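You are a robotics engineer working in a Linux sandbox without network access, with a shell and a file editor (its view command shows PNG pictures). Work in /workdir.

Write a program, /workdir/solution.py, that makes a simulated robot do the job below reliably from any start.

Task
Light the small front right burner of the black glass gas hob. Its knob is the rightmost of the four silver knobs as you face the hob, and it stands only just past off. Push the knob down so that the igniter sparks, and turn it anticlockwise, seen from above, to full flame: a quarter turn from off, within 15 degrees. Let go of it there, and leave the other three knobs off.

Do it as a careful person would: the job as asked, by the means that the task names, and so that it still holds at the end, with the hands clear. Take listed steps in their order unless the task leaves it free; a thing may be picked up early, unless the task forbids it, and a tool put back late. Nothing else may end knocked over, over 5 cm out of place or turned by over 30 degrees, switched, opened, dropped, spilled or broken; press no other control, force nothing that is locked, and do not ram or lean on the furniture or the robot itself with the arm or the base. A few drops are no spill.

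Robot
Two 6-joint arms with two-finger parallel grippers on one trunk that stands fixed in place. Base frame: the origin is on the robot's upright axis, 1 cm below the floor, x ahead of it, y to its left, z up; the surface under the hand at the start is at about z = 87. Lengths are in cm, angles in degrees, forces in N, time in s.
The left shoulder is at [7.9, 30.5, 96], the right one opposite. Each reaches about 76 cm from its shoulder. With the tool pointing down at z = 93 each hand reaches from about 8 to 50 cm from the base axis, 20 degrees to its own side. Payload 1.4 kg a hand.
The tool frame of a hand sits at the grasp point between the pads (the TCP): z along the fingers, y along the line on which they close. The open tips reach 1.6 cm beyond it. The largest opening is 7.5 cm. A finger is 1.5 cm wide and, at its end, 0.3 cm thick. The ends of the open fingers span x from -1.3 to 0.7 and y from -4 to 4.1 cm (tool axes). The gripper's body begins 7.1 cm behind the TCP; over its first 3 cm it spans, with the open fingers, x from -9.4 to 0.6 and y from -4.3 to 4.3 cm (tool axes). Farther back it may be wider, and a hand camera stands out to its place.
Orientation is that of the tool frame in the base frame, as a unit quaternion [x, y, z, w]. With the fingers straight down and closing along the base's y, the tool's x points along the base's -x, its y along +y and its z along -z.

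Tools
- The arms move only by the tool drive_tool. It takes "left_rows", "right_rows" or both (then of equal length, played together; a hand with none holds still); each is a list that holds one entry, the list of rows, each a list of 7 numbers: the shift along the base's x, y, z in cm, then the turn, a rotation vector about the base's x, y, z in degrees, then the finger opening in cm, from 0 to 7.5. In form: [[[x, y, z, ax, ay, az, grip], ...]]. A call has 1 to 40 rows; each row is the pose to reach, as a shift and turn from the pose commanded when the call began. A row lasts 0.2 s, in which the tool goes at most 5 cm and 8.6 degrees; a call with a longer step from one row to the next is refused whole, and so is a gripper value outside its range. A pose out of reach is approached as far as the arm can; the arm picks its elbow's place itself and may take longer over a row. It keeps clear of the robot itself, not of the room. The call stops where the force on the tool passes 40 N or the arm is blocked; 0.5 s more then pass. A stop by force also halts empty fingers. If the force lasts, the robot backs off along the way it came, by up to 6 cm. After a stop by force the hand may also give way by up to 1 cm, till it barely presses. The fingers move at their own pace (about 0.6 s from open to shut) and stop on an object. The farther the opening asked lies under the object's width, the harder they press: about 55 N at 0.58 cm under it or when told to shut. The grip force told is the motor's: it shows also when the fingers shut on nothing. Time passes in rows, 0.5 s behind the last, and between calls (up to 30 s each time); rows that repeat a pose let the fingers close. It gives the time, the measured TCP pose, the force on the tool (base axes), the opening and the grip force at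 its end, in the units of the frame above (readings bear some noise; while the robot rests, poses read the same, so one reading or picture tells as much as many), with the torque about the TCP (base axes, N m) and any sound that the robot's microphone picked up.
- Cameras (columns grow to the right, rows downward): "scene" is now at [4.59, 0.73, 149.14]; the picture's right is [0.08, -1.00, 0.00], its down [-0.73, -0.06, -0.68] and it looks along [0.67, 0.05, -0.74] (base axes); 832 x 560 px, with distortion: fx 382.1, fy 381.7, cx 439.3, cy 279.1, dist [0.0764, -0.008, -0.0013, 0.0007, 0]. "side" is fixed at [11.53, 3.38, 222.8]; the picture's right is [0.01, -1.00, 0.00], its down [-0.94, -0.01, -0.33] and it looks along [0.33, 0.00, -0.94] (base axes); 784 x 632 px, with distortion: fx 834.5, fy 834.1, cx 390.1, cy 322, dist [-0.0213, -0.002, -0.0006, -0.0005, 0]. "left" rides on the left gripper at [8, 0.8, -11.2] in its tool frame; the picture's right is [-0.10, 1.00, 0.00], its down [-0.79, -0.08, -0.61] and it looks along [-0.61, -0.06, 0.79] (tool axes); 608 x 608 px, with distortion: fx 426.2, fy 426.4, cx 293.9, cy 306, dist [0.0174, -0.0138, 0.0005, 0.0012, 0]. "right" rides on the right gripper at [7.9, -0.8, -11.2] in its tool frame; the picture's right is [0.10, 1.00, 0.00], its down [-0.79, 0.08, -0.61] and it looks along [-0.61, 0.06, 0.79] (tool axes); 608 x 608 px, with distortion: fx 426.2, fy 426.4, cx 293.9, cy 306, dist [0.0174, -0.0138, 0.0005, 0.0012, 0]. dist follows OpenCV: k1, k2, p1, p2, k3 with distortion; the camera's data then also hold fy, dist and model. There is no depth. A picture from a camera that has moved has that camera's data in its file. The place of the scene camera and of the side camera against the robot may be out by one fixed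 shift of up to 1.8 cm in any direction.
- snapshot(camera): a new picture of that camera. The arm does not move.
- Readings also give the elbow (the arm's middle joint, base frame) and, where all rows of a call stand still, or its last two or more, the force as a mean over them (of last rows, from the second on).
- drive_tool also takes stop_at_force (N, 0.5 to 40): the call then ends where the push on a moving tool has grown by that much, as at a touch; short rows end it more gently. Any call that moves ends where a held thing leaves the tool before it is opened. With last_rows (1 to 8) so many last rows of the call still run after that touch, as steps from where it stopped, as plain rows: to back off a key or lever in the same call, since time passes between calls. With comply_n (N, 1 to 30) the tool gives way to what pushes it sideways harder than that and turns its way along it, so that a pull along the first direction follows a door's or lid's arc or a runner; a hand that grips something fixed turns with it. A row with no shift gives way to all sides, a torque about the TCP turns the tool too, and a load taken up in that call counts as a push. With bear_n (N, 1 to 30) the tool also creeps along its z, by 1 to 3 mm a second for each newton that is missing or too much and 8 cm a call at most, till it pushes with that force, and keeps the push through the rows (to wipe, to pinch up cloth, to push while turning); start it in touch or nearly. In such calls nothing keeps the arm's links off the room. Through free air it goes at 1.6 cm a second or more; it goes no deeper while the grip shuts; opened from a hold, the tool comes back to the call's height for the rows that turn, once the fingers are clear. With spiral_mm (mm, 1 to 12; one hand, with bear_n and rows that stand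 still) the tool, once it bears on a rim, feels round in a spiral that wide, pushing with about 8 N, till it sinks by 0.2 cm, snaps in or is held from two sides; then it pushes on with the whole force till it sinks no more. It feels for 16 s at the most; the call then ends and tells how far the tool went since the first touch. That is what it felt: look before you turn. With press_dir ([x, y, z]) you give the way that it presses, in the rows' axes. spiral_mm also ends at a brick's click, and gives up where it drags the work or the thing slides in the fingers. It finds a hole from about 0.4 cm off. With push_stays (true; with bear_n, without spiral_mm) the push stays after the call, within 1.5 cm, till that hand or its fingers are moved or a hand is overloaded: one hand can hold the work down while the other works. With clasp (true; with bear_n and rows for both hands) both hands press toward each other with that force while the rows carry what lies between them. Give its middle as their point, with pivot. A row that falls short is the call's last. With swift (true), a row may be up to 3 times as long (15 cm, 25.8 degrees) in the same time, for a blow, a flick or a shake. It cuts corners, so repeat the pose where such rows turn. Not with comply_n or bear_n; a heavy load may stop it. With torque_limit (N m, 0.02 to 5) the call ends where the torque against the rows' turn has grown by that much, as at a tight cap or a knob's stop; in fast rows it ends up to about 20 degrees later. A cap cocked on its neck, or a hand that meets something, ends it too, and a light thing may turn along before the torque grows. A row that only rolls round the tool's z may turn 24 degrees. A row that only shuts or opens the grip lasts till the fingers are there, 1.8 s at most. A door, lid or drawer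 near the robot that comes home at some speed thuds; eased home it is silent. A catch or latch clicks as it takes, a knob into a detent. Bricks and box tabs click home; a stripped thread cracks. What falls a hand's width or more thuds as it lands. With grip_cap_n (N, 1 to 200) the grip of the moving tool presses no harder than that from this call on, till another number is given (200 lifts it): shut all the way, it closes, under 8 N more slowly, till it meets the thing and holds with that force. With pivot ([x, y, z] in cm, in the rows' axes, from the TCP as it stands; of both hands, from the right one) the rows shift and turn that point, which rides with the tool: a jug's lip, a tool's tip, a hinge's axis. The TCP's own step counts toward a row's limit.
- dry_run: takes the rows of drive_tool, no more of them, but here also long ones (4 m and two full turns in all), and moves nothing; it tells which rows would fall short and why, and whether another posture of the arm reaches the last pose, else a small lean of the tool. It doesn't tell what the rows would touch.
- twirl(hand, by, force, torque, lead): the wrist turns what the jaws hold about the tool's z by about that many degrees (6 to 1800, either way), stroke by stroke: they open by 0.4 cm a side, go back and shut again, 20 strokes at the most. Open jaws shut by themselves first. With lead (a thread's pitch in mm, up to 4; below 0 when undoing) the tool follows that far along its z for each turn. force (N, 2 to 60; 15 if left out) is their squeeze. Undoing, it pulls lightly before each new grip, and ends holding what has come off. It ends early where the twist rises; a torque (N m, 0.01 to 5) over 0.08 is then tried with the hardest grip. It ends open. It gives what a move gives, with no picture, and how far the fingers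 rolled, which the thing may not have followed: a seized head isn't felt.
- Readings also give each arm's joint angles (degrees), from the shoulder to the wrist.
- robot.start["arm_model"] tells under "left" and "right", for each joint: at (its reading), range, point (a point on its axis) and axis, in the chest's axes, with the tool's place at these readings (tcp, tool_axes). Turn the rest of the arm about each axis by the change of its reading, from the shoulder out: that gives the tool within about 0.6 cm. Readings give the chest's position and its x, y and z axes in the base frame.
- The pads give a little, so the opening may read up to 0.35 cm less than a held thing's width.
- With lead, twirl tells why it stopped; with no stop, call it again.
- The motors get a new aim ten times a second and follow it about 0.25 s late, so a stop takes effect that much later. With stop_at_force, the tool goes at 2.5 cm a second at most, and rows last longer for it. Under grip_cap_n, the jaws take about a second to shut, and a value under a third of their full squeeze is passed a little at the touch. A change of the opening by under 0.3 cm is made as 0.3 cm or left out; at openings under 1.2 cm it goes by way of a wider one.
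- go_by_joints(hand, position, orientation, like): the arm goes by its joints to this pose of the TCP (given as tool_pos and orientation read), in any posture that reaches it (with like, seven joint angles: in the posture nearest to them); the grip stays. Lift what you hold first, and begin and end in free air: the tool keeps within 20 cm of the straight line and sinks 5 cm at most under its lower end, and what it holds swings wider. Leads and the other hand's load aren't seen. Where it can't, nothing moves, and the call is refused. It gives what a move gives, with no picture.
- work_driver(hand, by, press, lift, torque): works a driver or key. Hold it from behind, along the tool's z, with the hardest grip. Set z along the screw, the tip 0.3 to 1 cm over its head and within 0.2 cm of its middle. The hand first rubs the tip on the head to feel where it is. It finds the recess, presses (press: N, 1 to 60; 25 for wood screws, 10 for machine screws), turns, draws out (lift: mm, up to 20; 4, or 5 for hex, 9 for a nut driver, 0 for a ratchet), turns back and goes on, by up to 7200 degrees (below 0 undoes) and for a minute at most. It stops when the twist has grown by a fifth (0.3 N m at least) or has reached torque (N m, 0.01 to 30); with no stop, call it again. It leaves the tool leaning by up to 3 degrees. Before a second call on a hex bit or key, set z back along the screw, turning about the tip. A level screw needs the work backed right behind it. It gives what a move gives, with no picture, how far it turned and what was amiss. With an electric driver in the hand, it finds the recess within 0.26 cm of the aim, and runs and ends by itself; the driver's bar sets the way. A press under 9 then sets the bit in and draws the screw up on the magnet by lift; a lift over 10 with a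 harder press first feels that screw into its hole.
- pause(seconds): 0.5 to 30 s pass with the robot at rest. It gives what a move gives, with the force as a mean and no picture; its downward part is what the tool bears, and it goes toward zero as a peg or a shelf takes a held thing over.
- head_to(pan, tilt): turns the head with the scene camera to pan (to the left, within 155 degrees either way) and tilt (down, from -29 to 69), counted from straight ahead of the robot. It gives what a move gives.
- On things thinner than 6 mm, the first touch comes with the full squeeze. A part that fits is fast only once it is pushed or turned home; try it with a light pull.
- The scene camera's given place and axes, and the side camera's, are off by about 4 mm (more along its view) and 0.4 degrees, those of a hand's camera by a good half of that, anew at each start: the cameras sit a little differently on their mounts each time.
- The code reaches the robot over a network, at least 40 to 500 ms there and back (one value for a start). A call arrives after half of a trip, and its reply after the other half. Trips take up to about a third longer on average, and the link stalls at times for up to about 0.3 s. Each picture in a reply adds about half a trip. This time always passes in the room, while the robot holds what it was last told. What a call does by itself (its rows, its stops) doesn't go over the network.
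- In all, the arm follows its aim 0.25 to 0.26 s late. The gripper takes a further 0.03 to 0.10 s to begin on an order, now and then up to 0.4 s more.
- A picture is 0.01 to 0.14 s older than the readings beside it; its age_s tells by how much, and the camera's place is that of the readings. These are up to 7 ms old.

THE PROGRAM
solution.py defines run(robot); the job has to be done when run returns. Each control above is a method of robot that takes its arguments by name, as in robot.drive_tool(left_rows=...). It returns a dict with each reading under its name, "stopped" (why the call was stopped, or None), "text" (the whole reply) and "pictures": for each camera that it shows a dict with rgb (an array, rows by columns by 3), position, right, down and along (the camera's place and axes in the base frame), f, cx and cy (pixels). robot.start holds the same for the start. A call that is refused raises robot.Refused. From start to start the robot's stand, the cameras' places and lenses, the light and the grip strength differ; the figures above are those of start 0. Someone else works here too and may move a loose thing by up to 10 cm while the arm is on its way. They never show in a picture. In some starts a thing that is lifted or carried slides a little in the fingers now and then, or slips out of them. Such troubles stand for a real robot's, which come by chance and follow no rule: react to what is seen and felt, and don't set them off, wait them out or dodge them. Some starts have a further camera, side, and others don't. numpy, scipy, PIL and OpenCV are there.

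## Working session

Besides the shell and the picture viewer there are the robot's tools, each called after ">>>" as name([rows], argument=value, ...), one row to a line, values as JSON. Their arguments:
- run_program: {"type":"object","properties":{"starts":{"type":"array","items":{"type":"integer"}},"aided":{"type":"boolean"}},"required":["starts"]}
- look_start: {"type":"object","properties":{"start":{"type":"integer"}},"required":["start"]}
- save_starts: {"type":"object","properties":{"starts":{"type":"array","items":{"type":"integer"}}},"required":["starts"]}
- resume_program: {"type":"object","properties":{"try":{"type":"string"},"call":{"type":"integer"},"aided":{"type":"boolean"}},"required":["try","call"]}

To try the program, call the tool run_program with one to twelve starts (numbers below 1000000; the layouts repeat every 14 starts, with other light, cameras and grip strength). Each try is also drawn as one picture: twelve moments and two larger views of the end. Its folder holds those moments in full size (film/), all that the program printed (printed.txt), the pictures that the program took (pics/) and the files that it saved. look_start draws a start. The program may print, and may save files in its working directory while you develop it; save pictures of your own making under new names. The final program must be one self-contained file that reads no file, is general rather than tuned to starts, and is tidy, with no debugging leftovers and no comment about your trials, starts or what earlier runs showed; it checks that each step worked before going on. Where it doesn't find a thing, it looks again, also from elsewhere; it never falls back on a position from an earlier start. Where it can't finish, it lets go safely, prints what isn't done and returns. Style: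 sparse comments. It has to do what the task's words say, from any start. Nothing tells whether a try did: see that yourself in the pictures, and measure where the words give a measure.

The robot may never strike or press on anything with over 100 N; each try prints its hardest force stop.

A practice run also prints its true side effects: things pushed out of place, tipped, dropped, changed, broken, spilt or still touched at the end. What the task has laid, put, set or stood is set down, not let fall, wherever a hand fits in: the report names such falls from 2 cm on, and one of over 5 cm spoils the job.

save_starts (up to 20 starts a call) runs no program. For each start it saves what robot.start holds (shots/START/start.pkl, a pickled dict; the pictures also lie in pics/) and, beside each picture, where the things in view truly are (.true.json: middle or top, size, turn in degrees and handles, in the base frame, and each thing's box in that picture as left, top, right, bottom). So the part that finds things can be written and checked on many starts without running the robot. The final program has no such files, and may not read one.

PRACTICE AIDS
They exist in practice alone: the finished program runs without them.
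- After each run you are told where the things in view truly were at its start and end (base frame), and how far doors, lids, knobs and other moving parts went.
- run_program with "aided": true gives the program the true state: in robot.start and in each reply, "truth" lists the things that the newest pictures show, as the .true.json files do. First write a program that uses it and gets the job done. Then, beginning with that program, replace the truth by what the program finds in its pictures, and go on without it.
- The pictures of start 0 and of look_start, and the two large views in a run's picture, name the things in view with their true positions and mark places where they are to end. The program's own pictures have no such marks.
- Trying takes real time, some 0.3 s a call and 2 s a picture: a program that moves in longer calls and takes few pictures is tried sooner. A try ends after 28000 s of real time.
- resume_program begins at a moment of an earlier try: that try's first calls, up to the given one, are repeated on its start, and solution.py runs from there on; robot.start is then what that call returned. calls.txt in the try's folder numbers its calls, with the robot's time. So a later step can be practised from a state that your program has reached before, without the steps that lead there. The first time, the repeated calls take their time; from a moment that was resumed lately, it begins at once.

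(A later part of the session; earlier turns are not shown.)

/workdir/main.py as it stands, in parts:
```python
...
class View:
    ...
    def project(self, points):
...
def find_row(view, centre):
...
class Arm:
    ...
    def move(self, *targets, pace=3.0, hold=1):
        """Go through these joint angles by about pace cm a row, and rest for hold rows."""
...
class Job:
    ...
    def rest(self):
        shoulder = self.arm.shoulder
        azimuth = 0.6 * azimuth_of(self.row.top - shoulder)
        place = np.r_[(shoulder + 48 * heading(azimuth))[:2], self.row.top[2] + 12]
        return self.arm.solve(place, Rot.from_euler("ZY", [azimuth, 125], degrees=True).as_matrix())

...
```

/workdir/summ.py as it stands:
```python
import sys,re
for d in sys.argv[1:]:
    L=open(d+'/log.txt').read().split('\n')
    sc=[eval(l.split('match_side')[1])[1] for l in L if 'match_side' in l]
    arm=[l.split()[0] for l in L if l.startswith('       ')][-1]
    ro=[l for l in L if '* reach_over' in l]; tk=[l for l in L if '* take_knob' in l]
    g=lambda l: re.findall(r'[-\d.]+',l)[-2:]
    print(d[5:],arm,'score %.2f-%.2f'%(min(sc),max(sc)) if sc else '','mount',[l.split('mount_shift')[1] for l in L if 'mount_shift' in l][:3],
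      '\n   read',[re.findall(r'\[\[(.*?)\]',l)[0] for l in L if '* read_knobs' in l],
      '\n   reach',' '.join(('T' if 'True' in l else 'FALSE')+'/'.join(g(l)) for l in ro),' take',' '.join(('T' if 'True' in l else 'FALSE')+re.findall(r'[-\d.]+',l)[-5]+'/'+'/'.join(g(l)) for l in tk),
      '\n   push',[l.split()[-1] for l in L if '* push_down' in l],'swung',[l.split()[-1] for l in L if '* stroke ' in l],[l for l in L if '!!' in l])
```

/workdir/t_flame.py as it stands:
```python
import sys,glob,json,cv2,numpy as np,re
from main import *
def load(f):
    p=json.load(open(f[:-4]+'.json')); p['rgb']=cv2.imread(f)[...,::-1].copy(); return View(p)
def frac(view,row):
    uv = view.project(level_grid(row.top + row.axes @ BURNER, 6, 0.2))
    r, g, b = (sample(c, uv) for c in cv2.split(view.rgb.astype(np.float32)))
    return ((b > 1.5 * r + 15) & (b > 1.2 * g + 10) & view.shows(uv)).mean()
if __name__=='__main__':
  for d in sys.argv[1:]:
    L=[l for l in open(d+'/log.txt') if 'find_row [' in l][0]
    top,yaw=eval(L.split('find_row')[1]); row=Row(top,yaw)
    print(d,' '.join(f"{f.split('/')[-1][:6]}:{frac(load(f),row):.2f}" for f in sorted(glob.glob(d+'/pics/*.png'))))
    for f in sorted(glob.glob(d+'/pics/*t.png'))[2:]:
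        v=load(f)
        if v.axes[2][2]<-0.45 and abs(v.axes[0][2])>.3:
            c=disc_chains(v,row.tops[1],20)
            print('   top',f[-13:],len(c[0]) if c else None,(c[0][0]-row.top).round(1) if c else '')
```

>>> run_program(starts=[103,101,104,106,107,108])

```text
start 103: the program ran to its end; ended at 152 s after 85 calls; force stops 0; side effects: none; picture: runs/010_start103/film.png
truly, at the start (base frame, cm): small burner knob middle [71.9, 5.7, 93.4], turned to 12.0 degrees (shut 0.0, open 180.0); measuring jug middle [45.6, -55.4, 92.8], turned -87.0 degrees; wok burner knob top middle [71.0, 24.0, 92.1], slid to -0.0 (shut 0.0, open 0.3); wok burner knob middle [71.0, 24.0, 93.4], turned to 0.0 degrees (shut 0.0, open 180.0); battery drawer middle [70.4, 41.4, 87.1], slid to 0.0 (shut 0.0, open 8.2); back left burner knob top middle [71.3, 17.9, 92.1], slid to -0.0 (shut 0.0, open 0.3); back left burner knob middle [71.3, 17.9, 93.4], turned to 0.0 degrees (shut 0.0, open 180.0); back right burner knob top middle [71.6, 11.8, 92.1], slid to -0.0 (shut 0.0, open 0.3); back right burner knob middle [71.6, 11.8, 93.4], turned to 0.0 degrees (shut 0.0, open 180.0); small burner knob top middle [71.9, 5.7, 92.1], slid to -0.0 (shut 0.0, open 0.3); left right cupboard door middle [39.4, -34.8, 48.2], turned to 0.0 degrees (shut 0.0, open 108.0); left middle cupboard door middle [35.9, 34.4, 48.2], turned to 0.0 degrees (shut 0.0, open 108.0); large pan support middle [79.1, 40.6, 94.1], turned -88.0 degrees; wok burner crown middle [79.1, 40.6, 93.9], turned -87.0 degrees; ring-shaped outer burner cap middle [79.1, 40.6, 94.5], turned -87.0 degrees; wok burner cap middle [79.1, 40.6, 95.0], turned -87.0 degrees
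truly, at the end (base frame, cm): small burner knob middle [71.9, 5.7, 93.4], turned to 89.8 degrees (shut 0.0, open 180.0); back left burner knob middle [71.3, 17.9, 93.4], turned to 0.0 degrees (shut 0.0, open 180.0); wok burner knob middle [71.0, 24.0, 93.4], turned to 0.0 degrees (shut 0.0, open 180.0); back left burner knob top middle [71.3, 17.9, 92.1], slid to -0.0 (shut 0.0, open 0.3); wok burner knob top middle [71.0, 24.0, 92.1], slid to -0.0 (shut 0.0, open 0.3); back right burner knob middle [71.6, 11.8, 93.4], turned to 0.0 degrees (shut 0.0, open 180.0); back right burner knob top middle [71.6, 11.8, 92.1], slid to -0.0 (shut 0.0, open 0.3); measuring jug middle [45.6, -55.4, 92.8], turned -87.0 degrees; small burner knob top middle [71.9, 5.7, 92.1], slid to -0.0 (shut 0.0, open 0.3); battery drawer middle [70.4, 41.4, 87.1], slid to 0.0 (shut 0.0, open 8.2); small burner cap middle [84.1, 13.1, 93.9], turned -87.0 degrees; pan support middle [84.1, 13.1, 93.9], turned -88.0 degrees; small burner crown middle [84.1, 13.1, 93.2], turned -87.0 degrees; wok burner cap middle [79.1, 40.6, 95.0], turned -87.0 degrees; ring-shaped outer burner cap middle [79.1, 40.6, 94.5], turned -87.0 degrees; wok burner crown middle [79.1, 40.6, 93.9], turned -87.0 degrees
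truly, parts that move: small burner knob turns from 0 (shut) to 180 (open) degrees: 12 at the start, 12 to 92.1 on the way, 89.8 at the end; wok burner knob top slides from 0 (shut) to 3 (open) mm: -0 at the start, -0 to -0 on the way, -0 at the end; wok burner knob turns from 0 (shut) to 180 (open) degrees: 0 at the start, 0 to 0 on the way, 0 at the end; battery drawer slides from 0 (shut) to 82 (open) mm: 0 at the start, 0 to 0 on the way, 0 at the end; back left burner knob top slides from 0 (shut) to 3 (open) mm: -0 at the start, -0 to -0 on the way, -0 at the end; back left burner knob turns from 0 (shut) to 180 (open) degrees: 0 at the start, 0 to 0 on the way, 0 at the end; back right burner knob top slides from 0 (shut) to 3 (open) mm: -0 at the start, -0 to -0 on the way, -0 at the end; back right burner knob turns from 0 (shut) to 180 (open) degrees: 0 at the start, 0 to 0 on the way, 0 at the end
The burner is lit and its knob stands at 88 degrees.

start 101: the program ran to its end; ended at 213 s after 100 calls; force stops 0; side effects: none; picture: runs/010_start101/film.png
truly, at the start (base frame, cm): small burner knob middle [74.8, -2.0, 94.9], turned to 12.0 degrees (shut 0.0, open 180.0); left middle cupboard door middle [36.9, 24.1, 49.7], turned to 0.0 degrees (shut 0.0, open 108.0); battery drawer middle [70.9, 33.5, 88.6], slid to 0.0 (shut 0.0, open 8.2); measuring jug middle [52.9, -64.8, 94.2], turned -83.0 degrees; left right cupboard door middle [45.3, -44.7, 49.7], turned to 0.0 degrees (shut 0.0, open 108.0); wok burner knob top middle [72.6, 16.2, 93.6], slid to -0.0 (shut 0.0, open 0.3); wok burner knob middle [72.6, 16.2, 94.9], turned to 0.0 degrees (shut 0.0, open 180.0); right middle cupboard door middle [41.1, -10.1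, 49.7], turned to 0.0 degrees (shut 0.0, open 108.0)
truly, at the end (base frame, cm): small burner knob middle [74.8, -2.0, 94.9], turned to 90.0 degrees (shut 0.0, open 180.0); small burner knob top middle [74.8, -2.0, 93.6], slid to -0.0 (shut 0.0, open 0.3); back right burner knob middle [74.1, 4.1, 94.9], turned to 0.0 degrees (shut 0.0, open 180.0); back right burner knob top middle [74.1, 4.1, 93.6], slid to -0.0 (shut 0.0, open 0.3); back left burner knob middle [73.4, 10.1, 94.9], turned to 0.0 degrees (shut 0.0, open 180.0); back left burner knob top middle [73.4, 10.1, 93.6], slid to -0.0 (shut 0.0, open 0.3); battery drawer middle [70.9, 33.5, 88.6], slid to 0.0 (shut 0.0, open 8.2); wok burner knob middle [72.6, 16.2, 94.9], turned to 0.0 degrees (shut 0.0, open 180.0); wok burner knob top middle [72.6, 16.2, 93.6], slid to -0.0 (shut 0.0, open 0.3); small burner cap middle [86.5, 6.3, 95.3], turned -83.0 degrees; pan support middle [86.5, 6.3, 95.4], turned -84.0 degrees; small burner crown middle [86.5, 6.3, 94.6], turned -83.0 degrees
truly, parts that move: small burner knob turns from 0 (shut) to 180 (open) degrees: 12 at the start, 12 to 90 on the way, 90 at the end; left middle cupboard door turns from 0 (shut) to 108 (open) degrees: 0 at the start, 0 to 0 on the way, 0 at the end; battery drawer slides from 0 (shut) to 82 (open) mm: 0 at the start, 0 to 0 on the way, 0 at the end; left right cupboard door turns from 0 (shut) to 108 (open) degrees: 0 at the start, 0 to 0 on the way, 0 at the end; wok burner knob top slides from 0 (shut) to 3 (open) mm: -0 at the start, -0 to -0 on the way, -0 at the end; wok burner knob turns from 0 (shut) to 180 (open) degrees: 0 at the start, 0 to 0 on the way, 0 at the end; right middle cupboard door turns from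 0 (shut) to 108 (open) degrees: 0 at the start, 0 to 0 on the way, 0 at the end; small burner knob top slides from 0 (shut) to 3 (open) mm: -0 at the start, -0 to 3 on the way, -0 at the end
The burner is lit and its knob stands at 88 degrees.

start 104: the program ran to its end; ended at 137 s after 77 calls; force stops 0; side effects: none; picture: runs/010_start104/film.png
truly, at the start (base frame, cm): small burner knob middle [72.6, -1.3, 93.7], turned to 12.0 degrees (shut 0.0, open 180.0); measuring jug middle [37.2, -57.6, 93.1], turned -96.0 degrees; battery drawer middle [76.7, 34.2, 87.4], slid to 0.0 (shut 0.0, open 8.2); wok burner knob top middle [74.5, 16.9, 92.4], slid to -0.0 (shut 0.0, open 0.3); wok burner knob middle [74.5, 16.9, 93.7], turned to 0.0 degrees (shut 0.0, open 180.0); trivet middle [74.0, -46.9, 86.6], turned -96.0 degrees; back left burner knob top middle [73.9, 10.8, 92.4], slid to -0.0 (shut 0.0, open 0.3); back left burner knob middle [73.9, 10.8, 93.7], turned to 0.0 degrees (shut 0.0, open 180.0); left middle cupboard door middle [41.5, 32.6, 48.5], turned to 0.0 degrees (shut 0.0, open 108.0); left right cupboard door middle [34.3, -36.3, 48.5], turned to 0.0 degrees (shut 0.0, open 108.0); back right burner knob top middle [73.3, 4.8, 92.4], slid to -0.0 (shut 0.0, open 0.3); back right burner knob middle [73.3, 4.8, 93.7], turned to 0.0 degrees (shut 0.0, open 180.0); small burner knob top middle [72.6, -1.3, 92.4], slid to -0.0 (shut 0.0, open 0.3); wooden spoon middle [49.9, -71.0, 86.6], turned -94.0 degrees
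truly, at the end (base frame, cm): small burner knob middle [72.6, -1.3, 93.7], turned to 89.9 degrees (shut 0.0, open 180.0); small burner knob top middle [72.6, -1.3, 92.4], slid to -0.0 (shut 0.0, open 0.3); back right burner knob middle [73.3, 4.8, 93.7], turned to 0.0 degrees (shut 0.0, open 180.0); back right burner knob top middle [73.3, 4.8, 92.4], slid to -0.0 (shut 0.0, open 0.3); wok burner knob middle [74.5, 16.9, 93.7], turned to 0.0 degrees (shut 0.0, open 180.0); wok burner knob top middle [74.5, 16.9, 92.4], slid to -0.0 (shut 0.0, open 0.3); back left burner knob middle [73.9, 10.8, 93.7], turned to 0.0 degrees (shut 0.0, open 180.0); battery drawer middle [76.7, 34.2, 87.4], slid to 0.0 (shut 0.0, open 8.2); back left burner knob top middle [73.9, 10.8, 92.4], slid to -0.0 (shut 0.0, open 0.3); trivet middle [74.0, -46.9, 86.6], turned -96.0 degrees; small burner cap middle [85.9, 4.1, 94.1], turned -96.0 degrees; pan support middle [85.9, 4.1, 94.2], turned -97.0 degrees; small burner crown middle [85.9, 4.1, 93.4], turned -96.0 degrees; measuring jug middle [37.2, -57.6, 93.1], turned -96.0 degrees
truly, parts that move: small burner knob turns from 0 (shut) to 180 (open) degrees: 12 at the start, 12 to 89.9 on the way, 89.9 at the end; battery drawer slides from 0 (shut) to 82 (open) mm: 0 at the start, 0 to 0 on the way, 0 at the end; wok burner knob top slides from 0 (shut) to 3 (open) mm: -0 at the start, -0 to -0 on the way, -0 at the end; wok burner knob turns from 0 (shut) to 180 (open) degrees: 0 at the start, 0 to 0 on the way, 0 at the end; back left burner knob top slides from 0 (shut) to 3 (open) mm: -0 at the start, -0 to -0 on the way, -0 at the end; back left burner knob turns from 0 (shut) to 180 (open) degrees: 0 at the start, 0 to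 0 on the way, 0 at the end; left middle cupboard door turns from 0 (shut) to 108 (open) degrees: 0 at the start, 0 to 0 on the way, 0 at the end; left right cupboard door turns from 0 (shut) to 108 (open) degrees: 0 at the start, 0 to 0 on the way, 0 at the end
The burner is lit and its knob stands at 88 degrees.

start 106: the program ran to its end; ended at 139 s after 80 calls; force stops 0; side effects: none; picture: runs/010_start106/film.png
truly, at the start (base frame, cm): small burner knob middle [71.0, -4.0, 93.8], turned to 12.0 degrees (shut 0.0, open 180.0); measuring jug middle [37.4, -61.4, 93.2], turned -94.0 degrees; battery drawer middle [74.0, 31.6, 87.5], slid to 0.0 (shut 0.0, open 8.2); wok burner knob top middle [72.4, 14.3, 92.5], slid to -0.0 (shut 0.0, open 0.3); wok burner knob middle [72.4, 14.3, 93.8], turned to 0.0 degrees (shut 0.0, open 180.0); back left burner knob top middle [71.9, 8.2, 92.5], slid to -0.0 (shut 0.0, open 0.3); back left burner knob middle [71.9, 8.2, 93.8], turned to 0.0 degrees (shut 0.0, open 180.0); trivet middle [73.9, -49.5, 86.8], turned -94.0 degrees; small burner knob top middle [71.0, -4.0, 92.5], slid to -0.0 (shut 0.0, open 0.3); left middle cupboard door middle [38.9, 28.9, 48.6], turned to 0.0 degrees (shut 0.0, open 108.0); left right cupboard door middle [33.8, -40.2, 48.6], turned to 0.0 degrees (shut 0.0, open 108.0); back right burner knob top middle [71.5, 2.1, 92.5], slid to -0.0 (shut 0.0, open 0.3); back right burner knob middle [71.5, 2.1, 93.8], turned to 0.0 degrees (shut 0.0, open 180.0); battery middle [76.2, 51.6, 89.0], turned -104.0 degrees; large pan support middle [82.5, 29.8, 94.5], turned -95.0 degrees; wok burner crown middle [82.5, 29.8, 94.3], turned -94.0 degrees
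truly, at the end (base frame, cm): small burner knob middle [71.0, -4.0, 93.8], turned to 90.0 degrees (shut 0.0, open 180.0); small burner knob top middle [71.0, -4.0, 92.5], slid to -0.0 (shut 0.0, open 0.3); back right burner knob middle [71.5, 2.1, 93.8], turned to 0.0 degrees (shut 0.0, open 180.0); back right burner knob top middle [71.5, 2.1, 92.5], slid to -0.0 (shut 0.0, open 0.3); battery drawer middle [74.0, 31.6, 87.5], slid to 0.0 (shut 0.0, open 8.2); back left burner knob middle [71.9, 8.2, 93.8], turned to 0.0 degrees (shut 0.0, open 180.0); wok burner knob middle [72.4, 14.3, 93.8], turned to 0.0 degrees (shut 0.0, open 180.0); back left burner knob top middle [71.9, 8.2, 92.5], slid to -0.0 (shut 0.0, open 0.3); wok burner knob top middle [72.4, 14.3, 92.5], slid to -0.0 (shut 0.0, open 0.3); small burner cap middle [84.1, 1.9, 94.2], turned -94.0 degrees; pan support middle [84.1, 1.9, 94.3], turned -95.0 degrees; small burner crown middle [84.1, 1.9, 93.6], turned -94.0 degrees; trivet middle [73.9, -49.5, 86.8], turned -94.0 degrees; wok burner cap middle [82.5, 29.8, 95.4], turned -94.0 degrees; ring-shaped outer burner cap middle [82.5, 29.8, 94.9], turned -94.0 degrees; wok burner crown middle [82.5, 29.8, 94.3], turned -94.0 degrees
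truly, parts that move: small burner knob turns from 0 (shut) to 180 (open) degrees: 12 at the start, 11.9 to 90 on the way, 90 at the end; battery drawer slides from 0 (shut) to 82 (open) mm: 0 at the start, 0 to 0 on the way, 0 at the end; wok burner knob top slides from 0 (shut) to 3 (open) mm: -0 at the start, -0 to -0 on the way, -0 at the end; wok burner knob turns from 0 (shut) to 180 (open) degrees: 0 at the start, 0 to 0 on the way, 0 at the end; back left burner knob top slides from 0 (shut) to 3 (open) mm: -0 at the start, -0 to -0 on the way, -0 at the end; back left burner knob turns from 0 (shut) to 180 (open) degrees: 0 at the start, 0 to 0 on the way, 0 at the end; small burner knob top slides from 0 (shut) to 3 (open) mm: -0 at the start, -0 to 3 on the way, -0 at the end; left middle cupboard door turns from 0 (shut) to 108 (open) degrees: 0 at the start, 0 to 0 on the way, 0 at the end
The burner is lit and its knob stands at 89 degrees.

start 107: the program ran to its end; ended at 147 s after 86 calls; force stops 0; side effects: none; picture: runs/010_start107/film.png
truly, at the start (base frame, cm): small burner knob middle [68.8, -0.2, 94.1], turned to 12.0 degrees (shut 0.0, open 180.0); battery drawer middle [68.8, 35.5, 87.8], slid to 0.0 (shut 0.0, open 8.2); measuring jug middle [40.0, -60.2, 93.5], turned -89.0 degrees; wok burner knob top middle [68.6, 18.1, 92.8], slid to -0.0 (shut 0.0, open 0.3); wok burner knob middle [68.6, 18.1, 94.1], turned to 0.0 degrees (shut 0.0, open 180.0); back left burner knob top middle [68.7, 12.0, 92.8], slid to -0.0 (shut 0.0, open 0.3); back left burner knob middle [68.7, 12.0, 94.1], turned to 0.0 degrees (shut 0.0, open 180.0); back right burner knob top middle [68.7, 5.9, 92.8], slid to -0.0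 (shut 0.0, open 0.3); back right burner knob middle [68.7, 5.9, 94.1], turned to 0.0 degrees (shut 0.0, open 180.0); large pan support middle [77.4, 34.4, 94.8], turned -90.0 degrees; wok burner crown middle [77.4, 34.4, 94.6], turned -89.0 degrees; ring-shaped outer burner cap middle [77.4, 34.4, 95.2], turned -89.0 degrees; wok burner cap middle [77.4, 34.4, 95.7], turned -89.0 degrees; trivet middle [75.4, -45.4, 87.2], turned -89.0 degrees; left middle cupboard door middle [34.0, 29.9, 48.9], turned to 0.0 degrees (shut 0.0, open 108.0); left right cupboard door middle [34.7, -39.4, 48.9], turned to 0.0 degrees (shut 0.0, open 108.0)
truly, at the end (base frame, cm): small burner knob middle [68.8, -0.2, 94.1], turned to 90.0 degrees (shut 0.0, open 180.0); small burner knob top middle [68.8, -0.2, 92.8], slid to -0.0 (shut 0.0, open 0.3); battery drawer middle [68.8, 35.5, 87.8], slid to 0.0 (shut 0.0, open 8.2); back right burner knob middle [68.7, 5.9, 94.1], turned to 0.0 degrees (shut 0.0, open 180.0); wok burner knob middle [68.6, 18.1, 94.1], turned to 0.0 degrees (shut 0.0, open 180.0); wok burner knob top middle [68.6, 18.1, 92.8], slid to -0.0 (shut 0.0, open 0.3); back right burner knob top middle [68.7, 5.9, 92.8], slid to -0.0 (shut 0.0, open 0.3); back left burner knob middle [68.7, 12.0, 94.1], turned to 0.0 degrees (shut 0.0, open 180.0); back left burner knob top middle [68.7, 12.0, 92.8], slid to -0.0 (shut 0.0, open 0.3); wok burner cap middle [77.4, 34.4, 95.7], turned -89.0 degrees; ring-shaped outer burner cap middle [77.4, 34.4, 95.2], turned -89.0 degrees; wok burner crown middle [77.4, 34.4, 94.6], turned -89.0 degrees; large pan support middle [77.4, 34.4, 94.8], turned -90.0 degrees; small burner cap middle [81.3, 6.7, 94.6], turned -89.0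 degrees; trivet middle [75.4, -45.4, 87.2], turned -89.0 degrees; pan support middle [81.3, 6.7, 94.6], turned -91.0 degrees
truly, parts that move: small burner knob turns from 0 (shut) to 180 (open) degrees: 12 at the start, 11.9 to 90 on the way, 90 at the end; battery drawer slides from 0 (shut) to 82 (open) mm: 0 at the start, 0 to 0 on the way, 0 at the end; wok burner knob top slides from 0 (shut) to 3 (open) mm: -0 at the start, -0 to -0 on the way, -0 at the end; wok burner knob turns from 0 (shut) to 180 (open) degrees: 0 at the start, 0 to 0 on the way, 0 at the end; back left burner knob top slides from 0 (shut) to 3 (open) mm: -0 at the start, -0 to -0 on the way, -0 at the end; back left burner knob turns from 0 (shut) to 180 (open) degrees: 0 at the start, 0 to 0 on the way, 0 at the end; back right burner knob top slides from 0 (shut) to 3 (open) mm: -0 at the start, -0 to -0 on the way, -0 at the end; back right burner knob turns from 0 (shut) to 180 (open) degrees: 0 at the start, 0 to 0 on the way, 0 at the end
The burner is lit and its knob stands at 89 degrees.

start 108: the program ran to its end; ended at 162 s after 81 calls; force stops 0; side effects: none; picture: runs/010_start108/film.png
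truly, at the start (base frame, cm): small burner knob middle [71.1, -5.1, 92.9], turned to 12.0 degrees (shut 0.0, open 180.0); measuring jug middle [38.6, -63.2, 92.3], turned -93.0 degrees; battery drawer middle [73.4, 30.5, 86.7], slid to 0.0 (shut 0.0, open 8.2); wok burner knob top middle [72.1, 13.1, 91.6], slid to -0.0 (shut 0.0, open 0.3); wok burner knob middle [72.1, 13.1, 92.9], turned to 0.0 degrees (shut 0.0, open 180.0); back left burner knob top middle [71.8, 7.1, 91.6], slid to -0.0 (shut 0.0, open 0.3); back left burner knob middle [71.8, 7.1, 92.9], turned to 0.0 degrees (shut 0.0, open 180.0); small burner knob top middle [71.1, -5.1, 91.6], slid to -0.0 (shut 0.0, open 0.3); trivet middle [74.8, -50.6, 86.0], turned -93.0 degrees; left middle cupboard door middle [38.3, 27.2, 47.8], turned to 0.0 degrees (shut 0.0, open 108.0); battery middle [75.3, 50.5, 88.1], turned -103.0 degrees; large pan support middle [82.0, 28.9, 93.6], turned -94.0 degrees; wok burner crown middle [82.0, 28.9, 93.5], turned -93.0 degrees; ring-shaped outer burner cap middle [82.0, 28.9, 94.0], turned -93.0 degrees; left right cupboard door middle [34.6, -42.0, 47.8], turned to 0.0 degrees (shut 0.0, open 108.0); wok burner cap middle [82.0, 28.9, 94.5], turned -93.0 degrees
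truly, at the end (base frame, cm): small burner knob middle [71.1, -5.1, 92.9], turned to 89.9 degrees (shut 0.0, open 180.0); small burner knob top middle [71.1, -5.1, 91.6], slid to -0.0 (shut 0.0, open 0.3); back right burner knob middle [71.5, 1.0, 92.9], turned to 0.0 degrees (shut 0.0, open 180.0); back right burner knob top middle [71.5, 1.0, 91.6], slid to -0.0 (shut 0.0, open 0.3); battery drawer middle [73.4, 30.5, 86.7], slid to 0.0 (shut 0.0, open 8.2); back left burner knob middle [71.8, 7.1, 92.9], turned to 0.0 degrees (shut 0.0, open 180.0); back left burner knob top middle [71.8, 7.1, 91.6], slid to -0.0 (shut 0.0, open 0.3); wok burner knob middle [72.1, 13.1, 92.9], turned to 0.0 degrees (shut 0.0, open 180.0); wok burner knob top middle [72.1, 13.1, 91.6], slid to -0.0 (shut 0.0, open 0.3); small burner cap middle [84.1, 1.0, 93.4], turned -93.0 degrees; pan support middle [84.1, 1.0, 93.4], turned -94.0 degrees; small burner crown middle [84.1, 1.0, 92.7], turned -93.0 degrees; battery middle [75.3, 50.5, 88.1], turned -103.0 degrees; trivet middle [74.8, -50.6, 86.0], turned -93.0 degrees; wok burner cap middle [82.0, 28.9, 94.5], turned -93.0 degrees; ring-shaped outer burner cap middle [82.0, 28.9, 94.0], turned -93.0 degrees
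truly, parts that move: small burner knob turns from 0 (shut) to 180 (open) degrees: 12 at the start, 12 to 89.9 on the way, 89.9 at the end; battery drawer slides from 0 (shut) to 82 (open) mm: 0 at the start, 0 to 0 on the way, 0 at the end; wok burner knob top slides from 0 (shut) to 3 (open) mm: -0 at the start, -0 to -0 on the way, -0 at the end; wok burner knob turns from 0 (shut) to 180 (open) degrees: 0 at the start, 0 to 0 on the way, 0 at the end; back left burner knob top slides from 0 (shut) to 3 (open) mm: -0 at the start, -0 to -0 on the way, -0 at the end; back left burner knob turns from 0 (shut) to 180 (open) degrees: 0 at the start, 0 to 0 on the way, 0 at the end; small burner knob top slides from 0 (shut) to 3 (open) mm: -0 at the start, -0 to 3 on the way, -0 at the end; left middle cupboard door turns from 0 (shut) to 108 (open) degrees: 0 at the start, 0 to 0 on the way, 0 at the end
The burner is lit and its knob stands at 89 degrees.
```

```bash
cd /workdir && python3 summ.py runs/010*; grep -h "stroke_pitch\|find_row\|match_side" runs/010_start101/log.txt | head -24 | tr '\n' ' '; cat > ends.py <<'E'
import sys,glob,cv2,numpy as np
from t_flame import *
ims=[]
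for d in sys.argv[1:]:
    f=sorted(glob.glob(d+'/pics/*scene.png'))
    v0=load(f[1]); row=find_row(v0,np.array([65,0,95.]))
    v=load(f[-1]); u,w=v.project(row.top+row.axes@[6,8,0]).astype(int)
    im=cv2.resize(v.rgb[w-50:w+50,u-75:u+75,::-1],None,fx=2,fy=2,interpolation=cv2.INTER_CUBIC)
    cv2.putText(im,d.split('_')[-1]+' %.2f'%frac(v,row),(4,14),0,.45,(0,255,255),1); ims.append(im)
while len(ims)%4: ims.append(ims[0]*0)
cv2.imwrite('m.png',np.vstack([np.hstack(ims[i:i+4]) for i in range(0,len(ims),4)]))
E
python3 ends.py runs/010*; ls runs/010_start101/film
```

```text
010_start101 r score 0.49-0.65 mount [' [0.23, -0.13, -0.27]'] 
   read ['12.77, 2.23, 2.29, 0.76', '87.77, 2.23, 2.23, 2.23'] 
   reach T0.52/2.33 T0.46/2.21 T0.2/1.89 T0.32/2.08  take T0.01/0.04/1.79 FALSE1.9/0.47/2.34 T0.13/0.08/1.72 T-0.06/-0.16/1.48 
   push ['13.2', '13.2', '13.2'] swung ['26.67', '26.25', '25.02'] []
010_start103 l score 0.56-0.65 mount [' [0.04, 0.13, -0.04]'] 
   read ['11.31, 0.74, 0.76', '87.71, 0.74, 0.76'] 
   reach T0.35/1.74 T0.5/2.08 T0.36/2.28  take T0.57/0.25/1.76 T0.23/0.29/2.17 T0.32/0.28/2.33 
   push ['18.0', '18.0', '18.0'] swung ['27.89', '26.83', '25.4'] []
010_start104 r score 0.58-0.66 mount [' [0.02, 0.08, -0.28]'] 
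   read ['12.77, 2.23, 0.74, 0.74', '87.77, 2.23, 0.74'] 
   reach T0.45/3.71 T0.34/3.6 T0.36/3.58  take T-0.53/0.02/3.19 T0.21/0.14/3.52 T0.47/0.04/3.46 
   push ['13.2', '13.2', '13.2'] swung ['26.59', '25.7', '25.91'] []
010_start106 r score 0.55-0.65 mount [' [0.2, -0.08, 0.05]'] 
   read ['12.77, 2.23, 2.29, None', '89.26, 2.23, 2.23, None'] 
   reach T0.25/4.32 T0.28/4.44 T0.31/4.5  take T0.02/0.22/4.47 T0.25/0.06/4.14 T0.5/0.24/4.45 
   push ['15.6', '15.6', '15.6'] swung ['26.09', '25.83', '26.12'] []
010_start107 r score 0.52-0.64 mount [' [-0.01, -0.14, -0.65]'] 
   read ['13.11, 0.76, 0.76', '89.26, 2.29, None'] 
   reach T0.3/4.19 T0.33/4.17 T0.35/4.26  take T0.09/0.18/4.13 T-0.36/0.27/4.16 T0.46/0.31/4.38 
   push ['15.6', '15.6', '18.0'] swung ['26.17', '26.37', '25.4'] []
010_start108 r score 0.53-0.64 mount [' [0.03, -0.03, -0.08]'] 
   read ['13.11, 2.29, 2.29, None', '89.26, 2.29, 0.76, None'] 
   reach T0.31/4.51 T0.31/4.62 T0.33/4.32  take T0.18/0.13/4.36 T0.24/0.24/4.58 T0.12/0.31/4.45 
   push ['15.6', '15.6', '15.6'] swung ['26.76', '25.81', '25.29'] []
   find_row [[73.73, -1.99, 97.29], 6.15]    stroke_pitch 17.5    stroke_pitch 0.0    stroke_pitch 15.0    stroke_pitch 16.0    stroke_pitch 16.0    stroke_pitch 15.5    match_side [[-0.75, -0.2, 0.36, -1.19, 1.93, -0.58], 0.61]    stroke_pitch 17.0    match_side [[-0.93, 0.01, 0.25, -1.13, 1.2, -0.65], 0.54]    stroke_pitch 16.0    match_side [[-1.05, -0.01, 0.21, -1.09, 1.38, -0.87], 0.52]    stroke_pitch 15.5    stroke_pitch 16.5    stroke_pitch 16.5    stroke_pitch 15.5    match_side [[-0.75, -0.15, 0.34, -1.18, 1.64, -0.6], 0.65]    stroke_pitch 16.5    match_side [[-0.85, -0.3, 0.26, -1.11, 1.39, -1.34], 0.52]    stroke_pitch 16.0    match_side [[-1.04, -0.36, 0.18, -0.93, 1.38, -1.84], 0.52]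    stroke_pitch 15.0    match_side [[-0.73, -0.03, 0.33, -1.21, 1.68, -0.59], 0.63]    stroke_pitch 17.0 00_0s.png
01_17s.png
02_29s.png
03_46s.png
04_68s.png
05_88s.png
06_100s.png
07_120s.png
08_143s.png
09_172s.png
10_191s.png
11_213s.png
```

View /workdir/m.png

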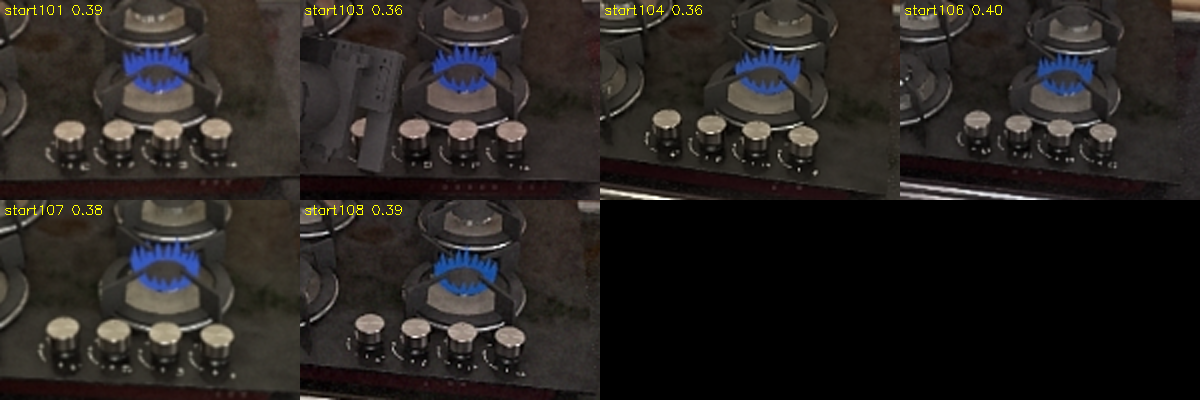

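```bash
cd /workdir && grep -n -B10 "take_knob \[\] False" runs/010_start101/log.txt | cut -c1-190
cat > fault.py <<'E'

# ---- fault injection (development only)
_run=run
def run(robot):
    k=[t for t in robot.start['truth'] if t['name']=='small burner knob'][0]
    k=np.array(k.get('middle',k.get('centre')))[:2]
    near=lambda x,y: np.hypot(k[0]-x,k[1]-y)<.12
    if near(72.4,6.6) or near(71.9,5.7):      # right arm first
        ca=Job.choose_arm
        def f(self):
            if self.arms[0].failures: return ca(self)
            self.arm=self.arms[0]; self.arm.move(self.rest())
        Job.choose_arm=f
    if near(71.2,-5.1):                        # no push in the first round
        pd=Job.push_down
        Job.push_down=lambda self,q: 0.0 if self.extra_push==6 else pd(self,q)
    if near(70.5,-0.3):                        # overshoot
        tk=Job.turn_knob; n=[0]
        def f(self,r):
            n[0]+=1; return tk(self,r+(22 if n[0]==1 else 0))
        Job.turn_knob=f
    if near(70.7,1.4):                         # a stop in mid-stroke
        class R:
            def __getattr__(s,a): return getattr(robot,a)
            done=False
            def drive_tool(s,**k):
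                rows=list(k.values())[0][0]
                if not s.done and rows[0][6]==0 and abs(rows[-1][5])>15:
                    s.done=True; k['stop_at_force']=4
                return robot.drive_tool(**k)
        return _run(R())
    _run(robot)
E
cat main.py dbg.py fault.py > solution.py
```

```text
47-   stroke_pitch 16.0
48-       r 81.1 [ 75.54  -1.28 100.09] [11.1  5.9  3.4] q [ 25.2  71.1  27.2  -2.3 104.1   4.9] lag [-0.1 -1.4  1.7 -1.1  0.1  0.3] F [-7.4 -4.4 -0.6] g 5.6  
49-   match_side [[-1.04, -0.36, 0.18, -0.93, 1.38, -1.84], 0.52]
50-* reach_over_knob [26.28, [7, 1.2, 5]] True [[0.0, 0.0, 0.0, 8.69, -0.47, 0.0], 0.46, 2.21]
51-       r 86.2 [74.69 -1.54 97.06] [11.4 12.5  1.6] q [ 25.2  71.8  26.6   4.5 103.5   4.6] lag [-0.1 -0.7  1.1 -0.8 -0.1  0. ] F [-5.3 -2.1 -0.3] g 5.6  
52-       r 87.6 [74.58 -1.56 96.98] [11.3 13.1  1.5] q [ 25.3  72.   25.8   5.7 103.6   4.6] lag [-0.  -0.5  0.3 -0.3 -0.1  0. ] F [-3.9 -1.7  0.4] g 5.6  
53-       r 89.0 [74.49 -1.57 96.27] [11.3 13.8  1.2] q [ 25.3  72.   26.8   5.5 103.6   4.6] lag [-0.  -0.5  1.3 -0.9 -0.2  0. ] F [-3.7 -2.5 -0.2] g 5.6  
54-       r 90.4 [74.57 -1.64 96.97] [11.3 13.3  1.3] q [ 25.2  71.9  25.8   5.9 103.6   4.6] lag [-0.1 -0.6  0.3 -0.2 -0.4  0. ] F [-5.4 -1.9 -0.6] g 5.6  
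55-       r 91.8 [74.51 -1.6  95.9 ] [11.2 14.2  1.1] q [ 25.3  72.1  27.2   5.2 103.6   4.6] lag [-0.  -0.4  1.7 -1.2 -0.4  0. ] F [ 4.7  2.  -0.6] g 5.6  
56-       r 93.2 [74.64 -1.6  97.41] [11.1 12.8  1.4] q [ 25.3  72.   25.2   6.1 103.8   4.6] lag [-0.  -0.5 -0.3  0.3 -0.4  0. ] F [-6.8 -3.   0.1] g 5.6  
57:* take_knob [] False [[0.0, 0.0, 0.0, 1.9, -0.15, 0.0], 0.47, 2.34]
```

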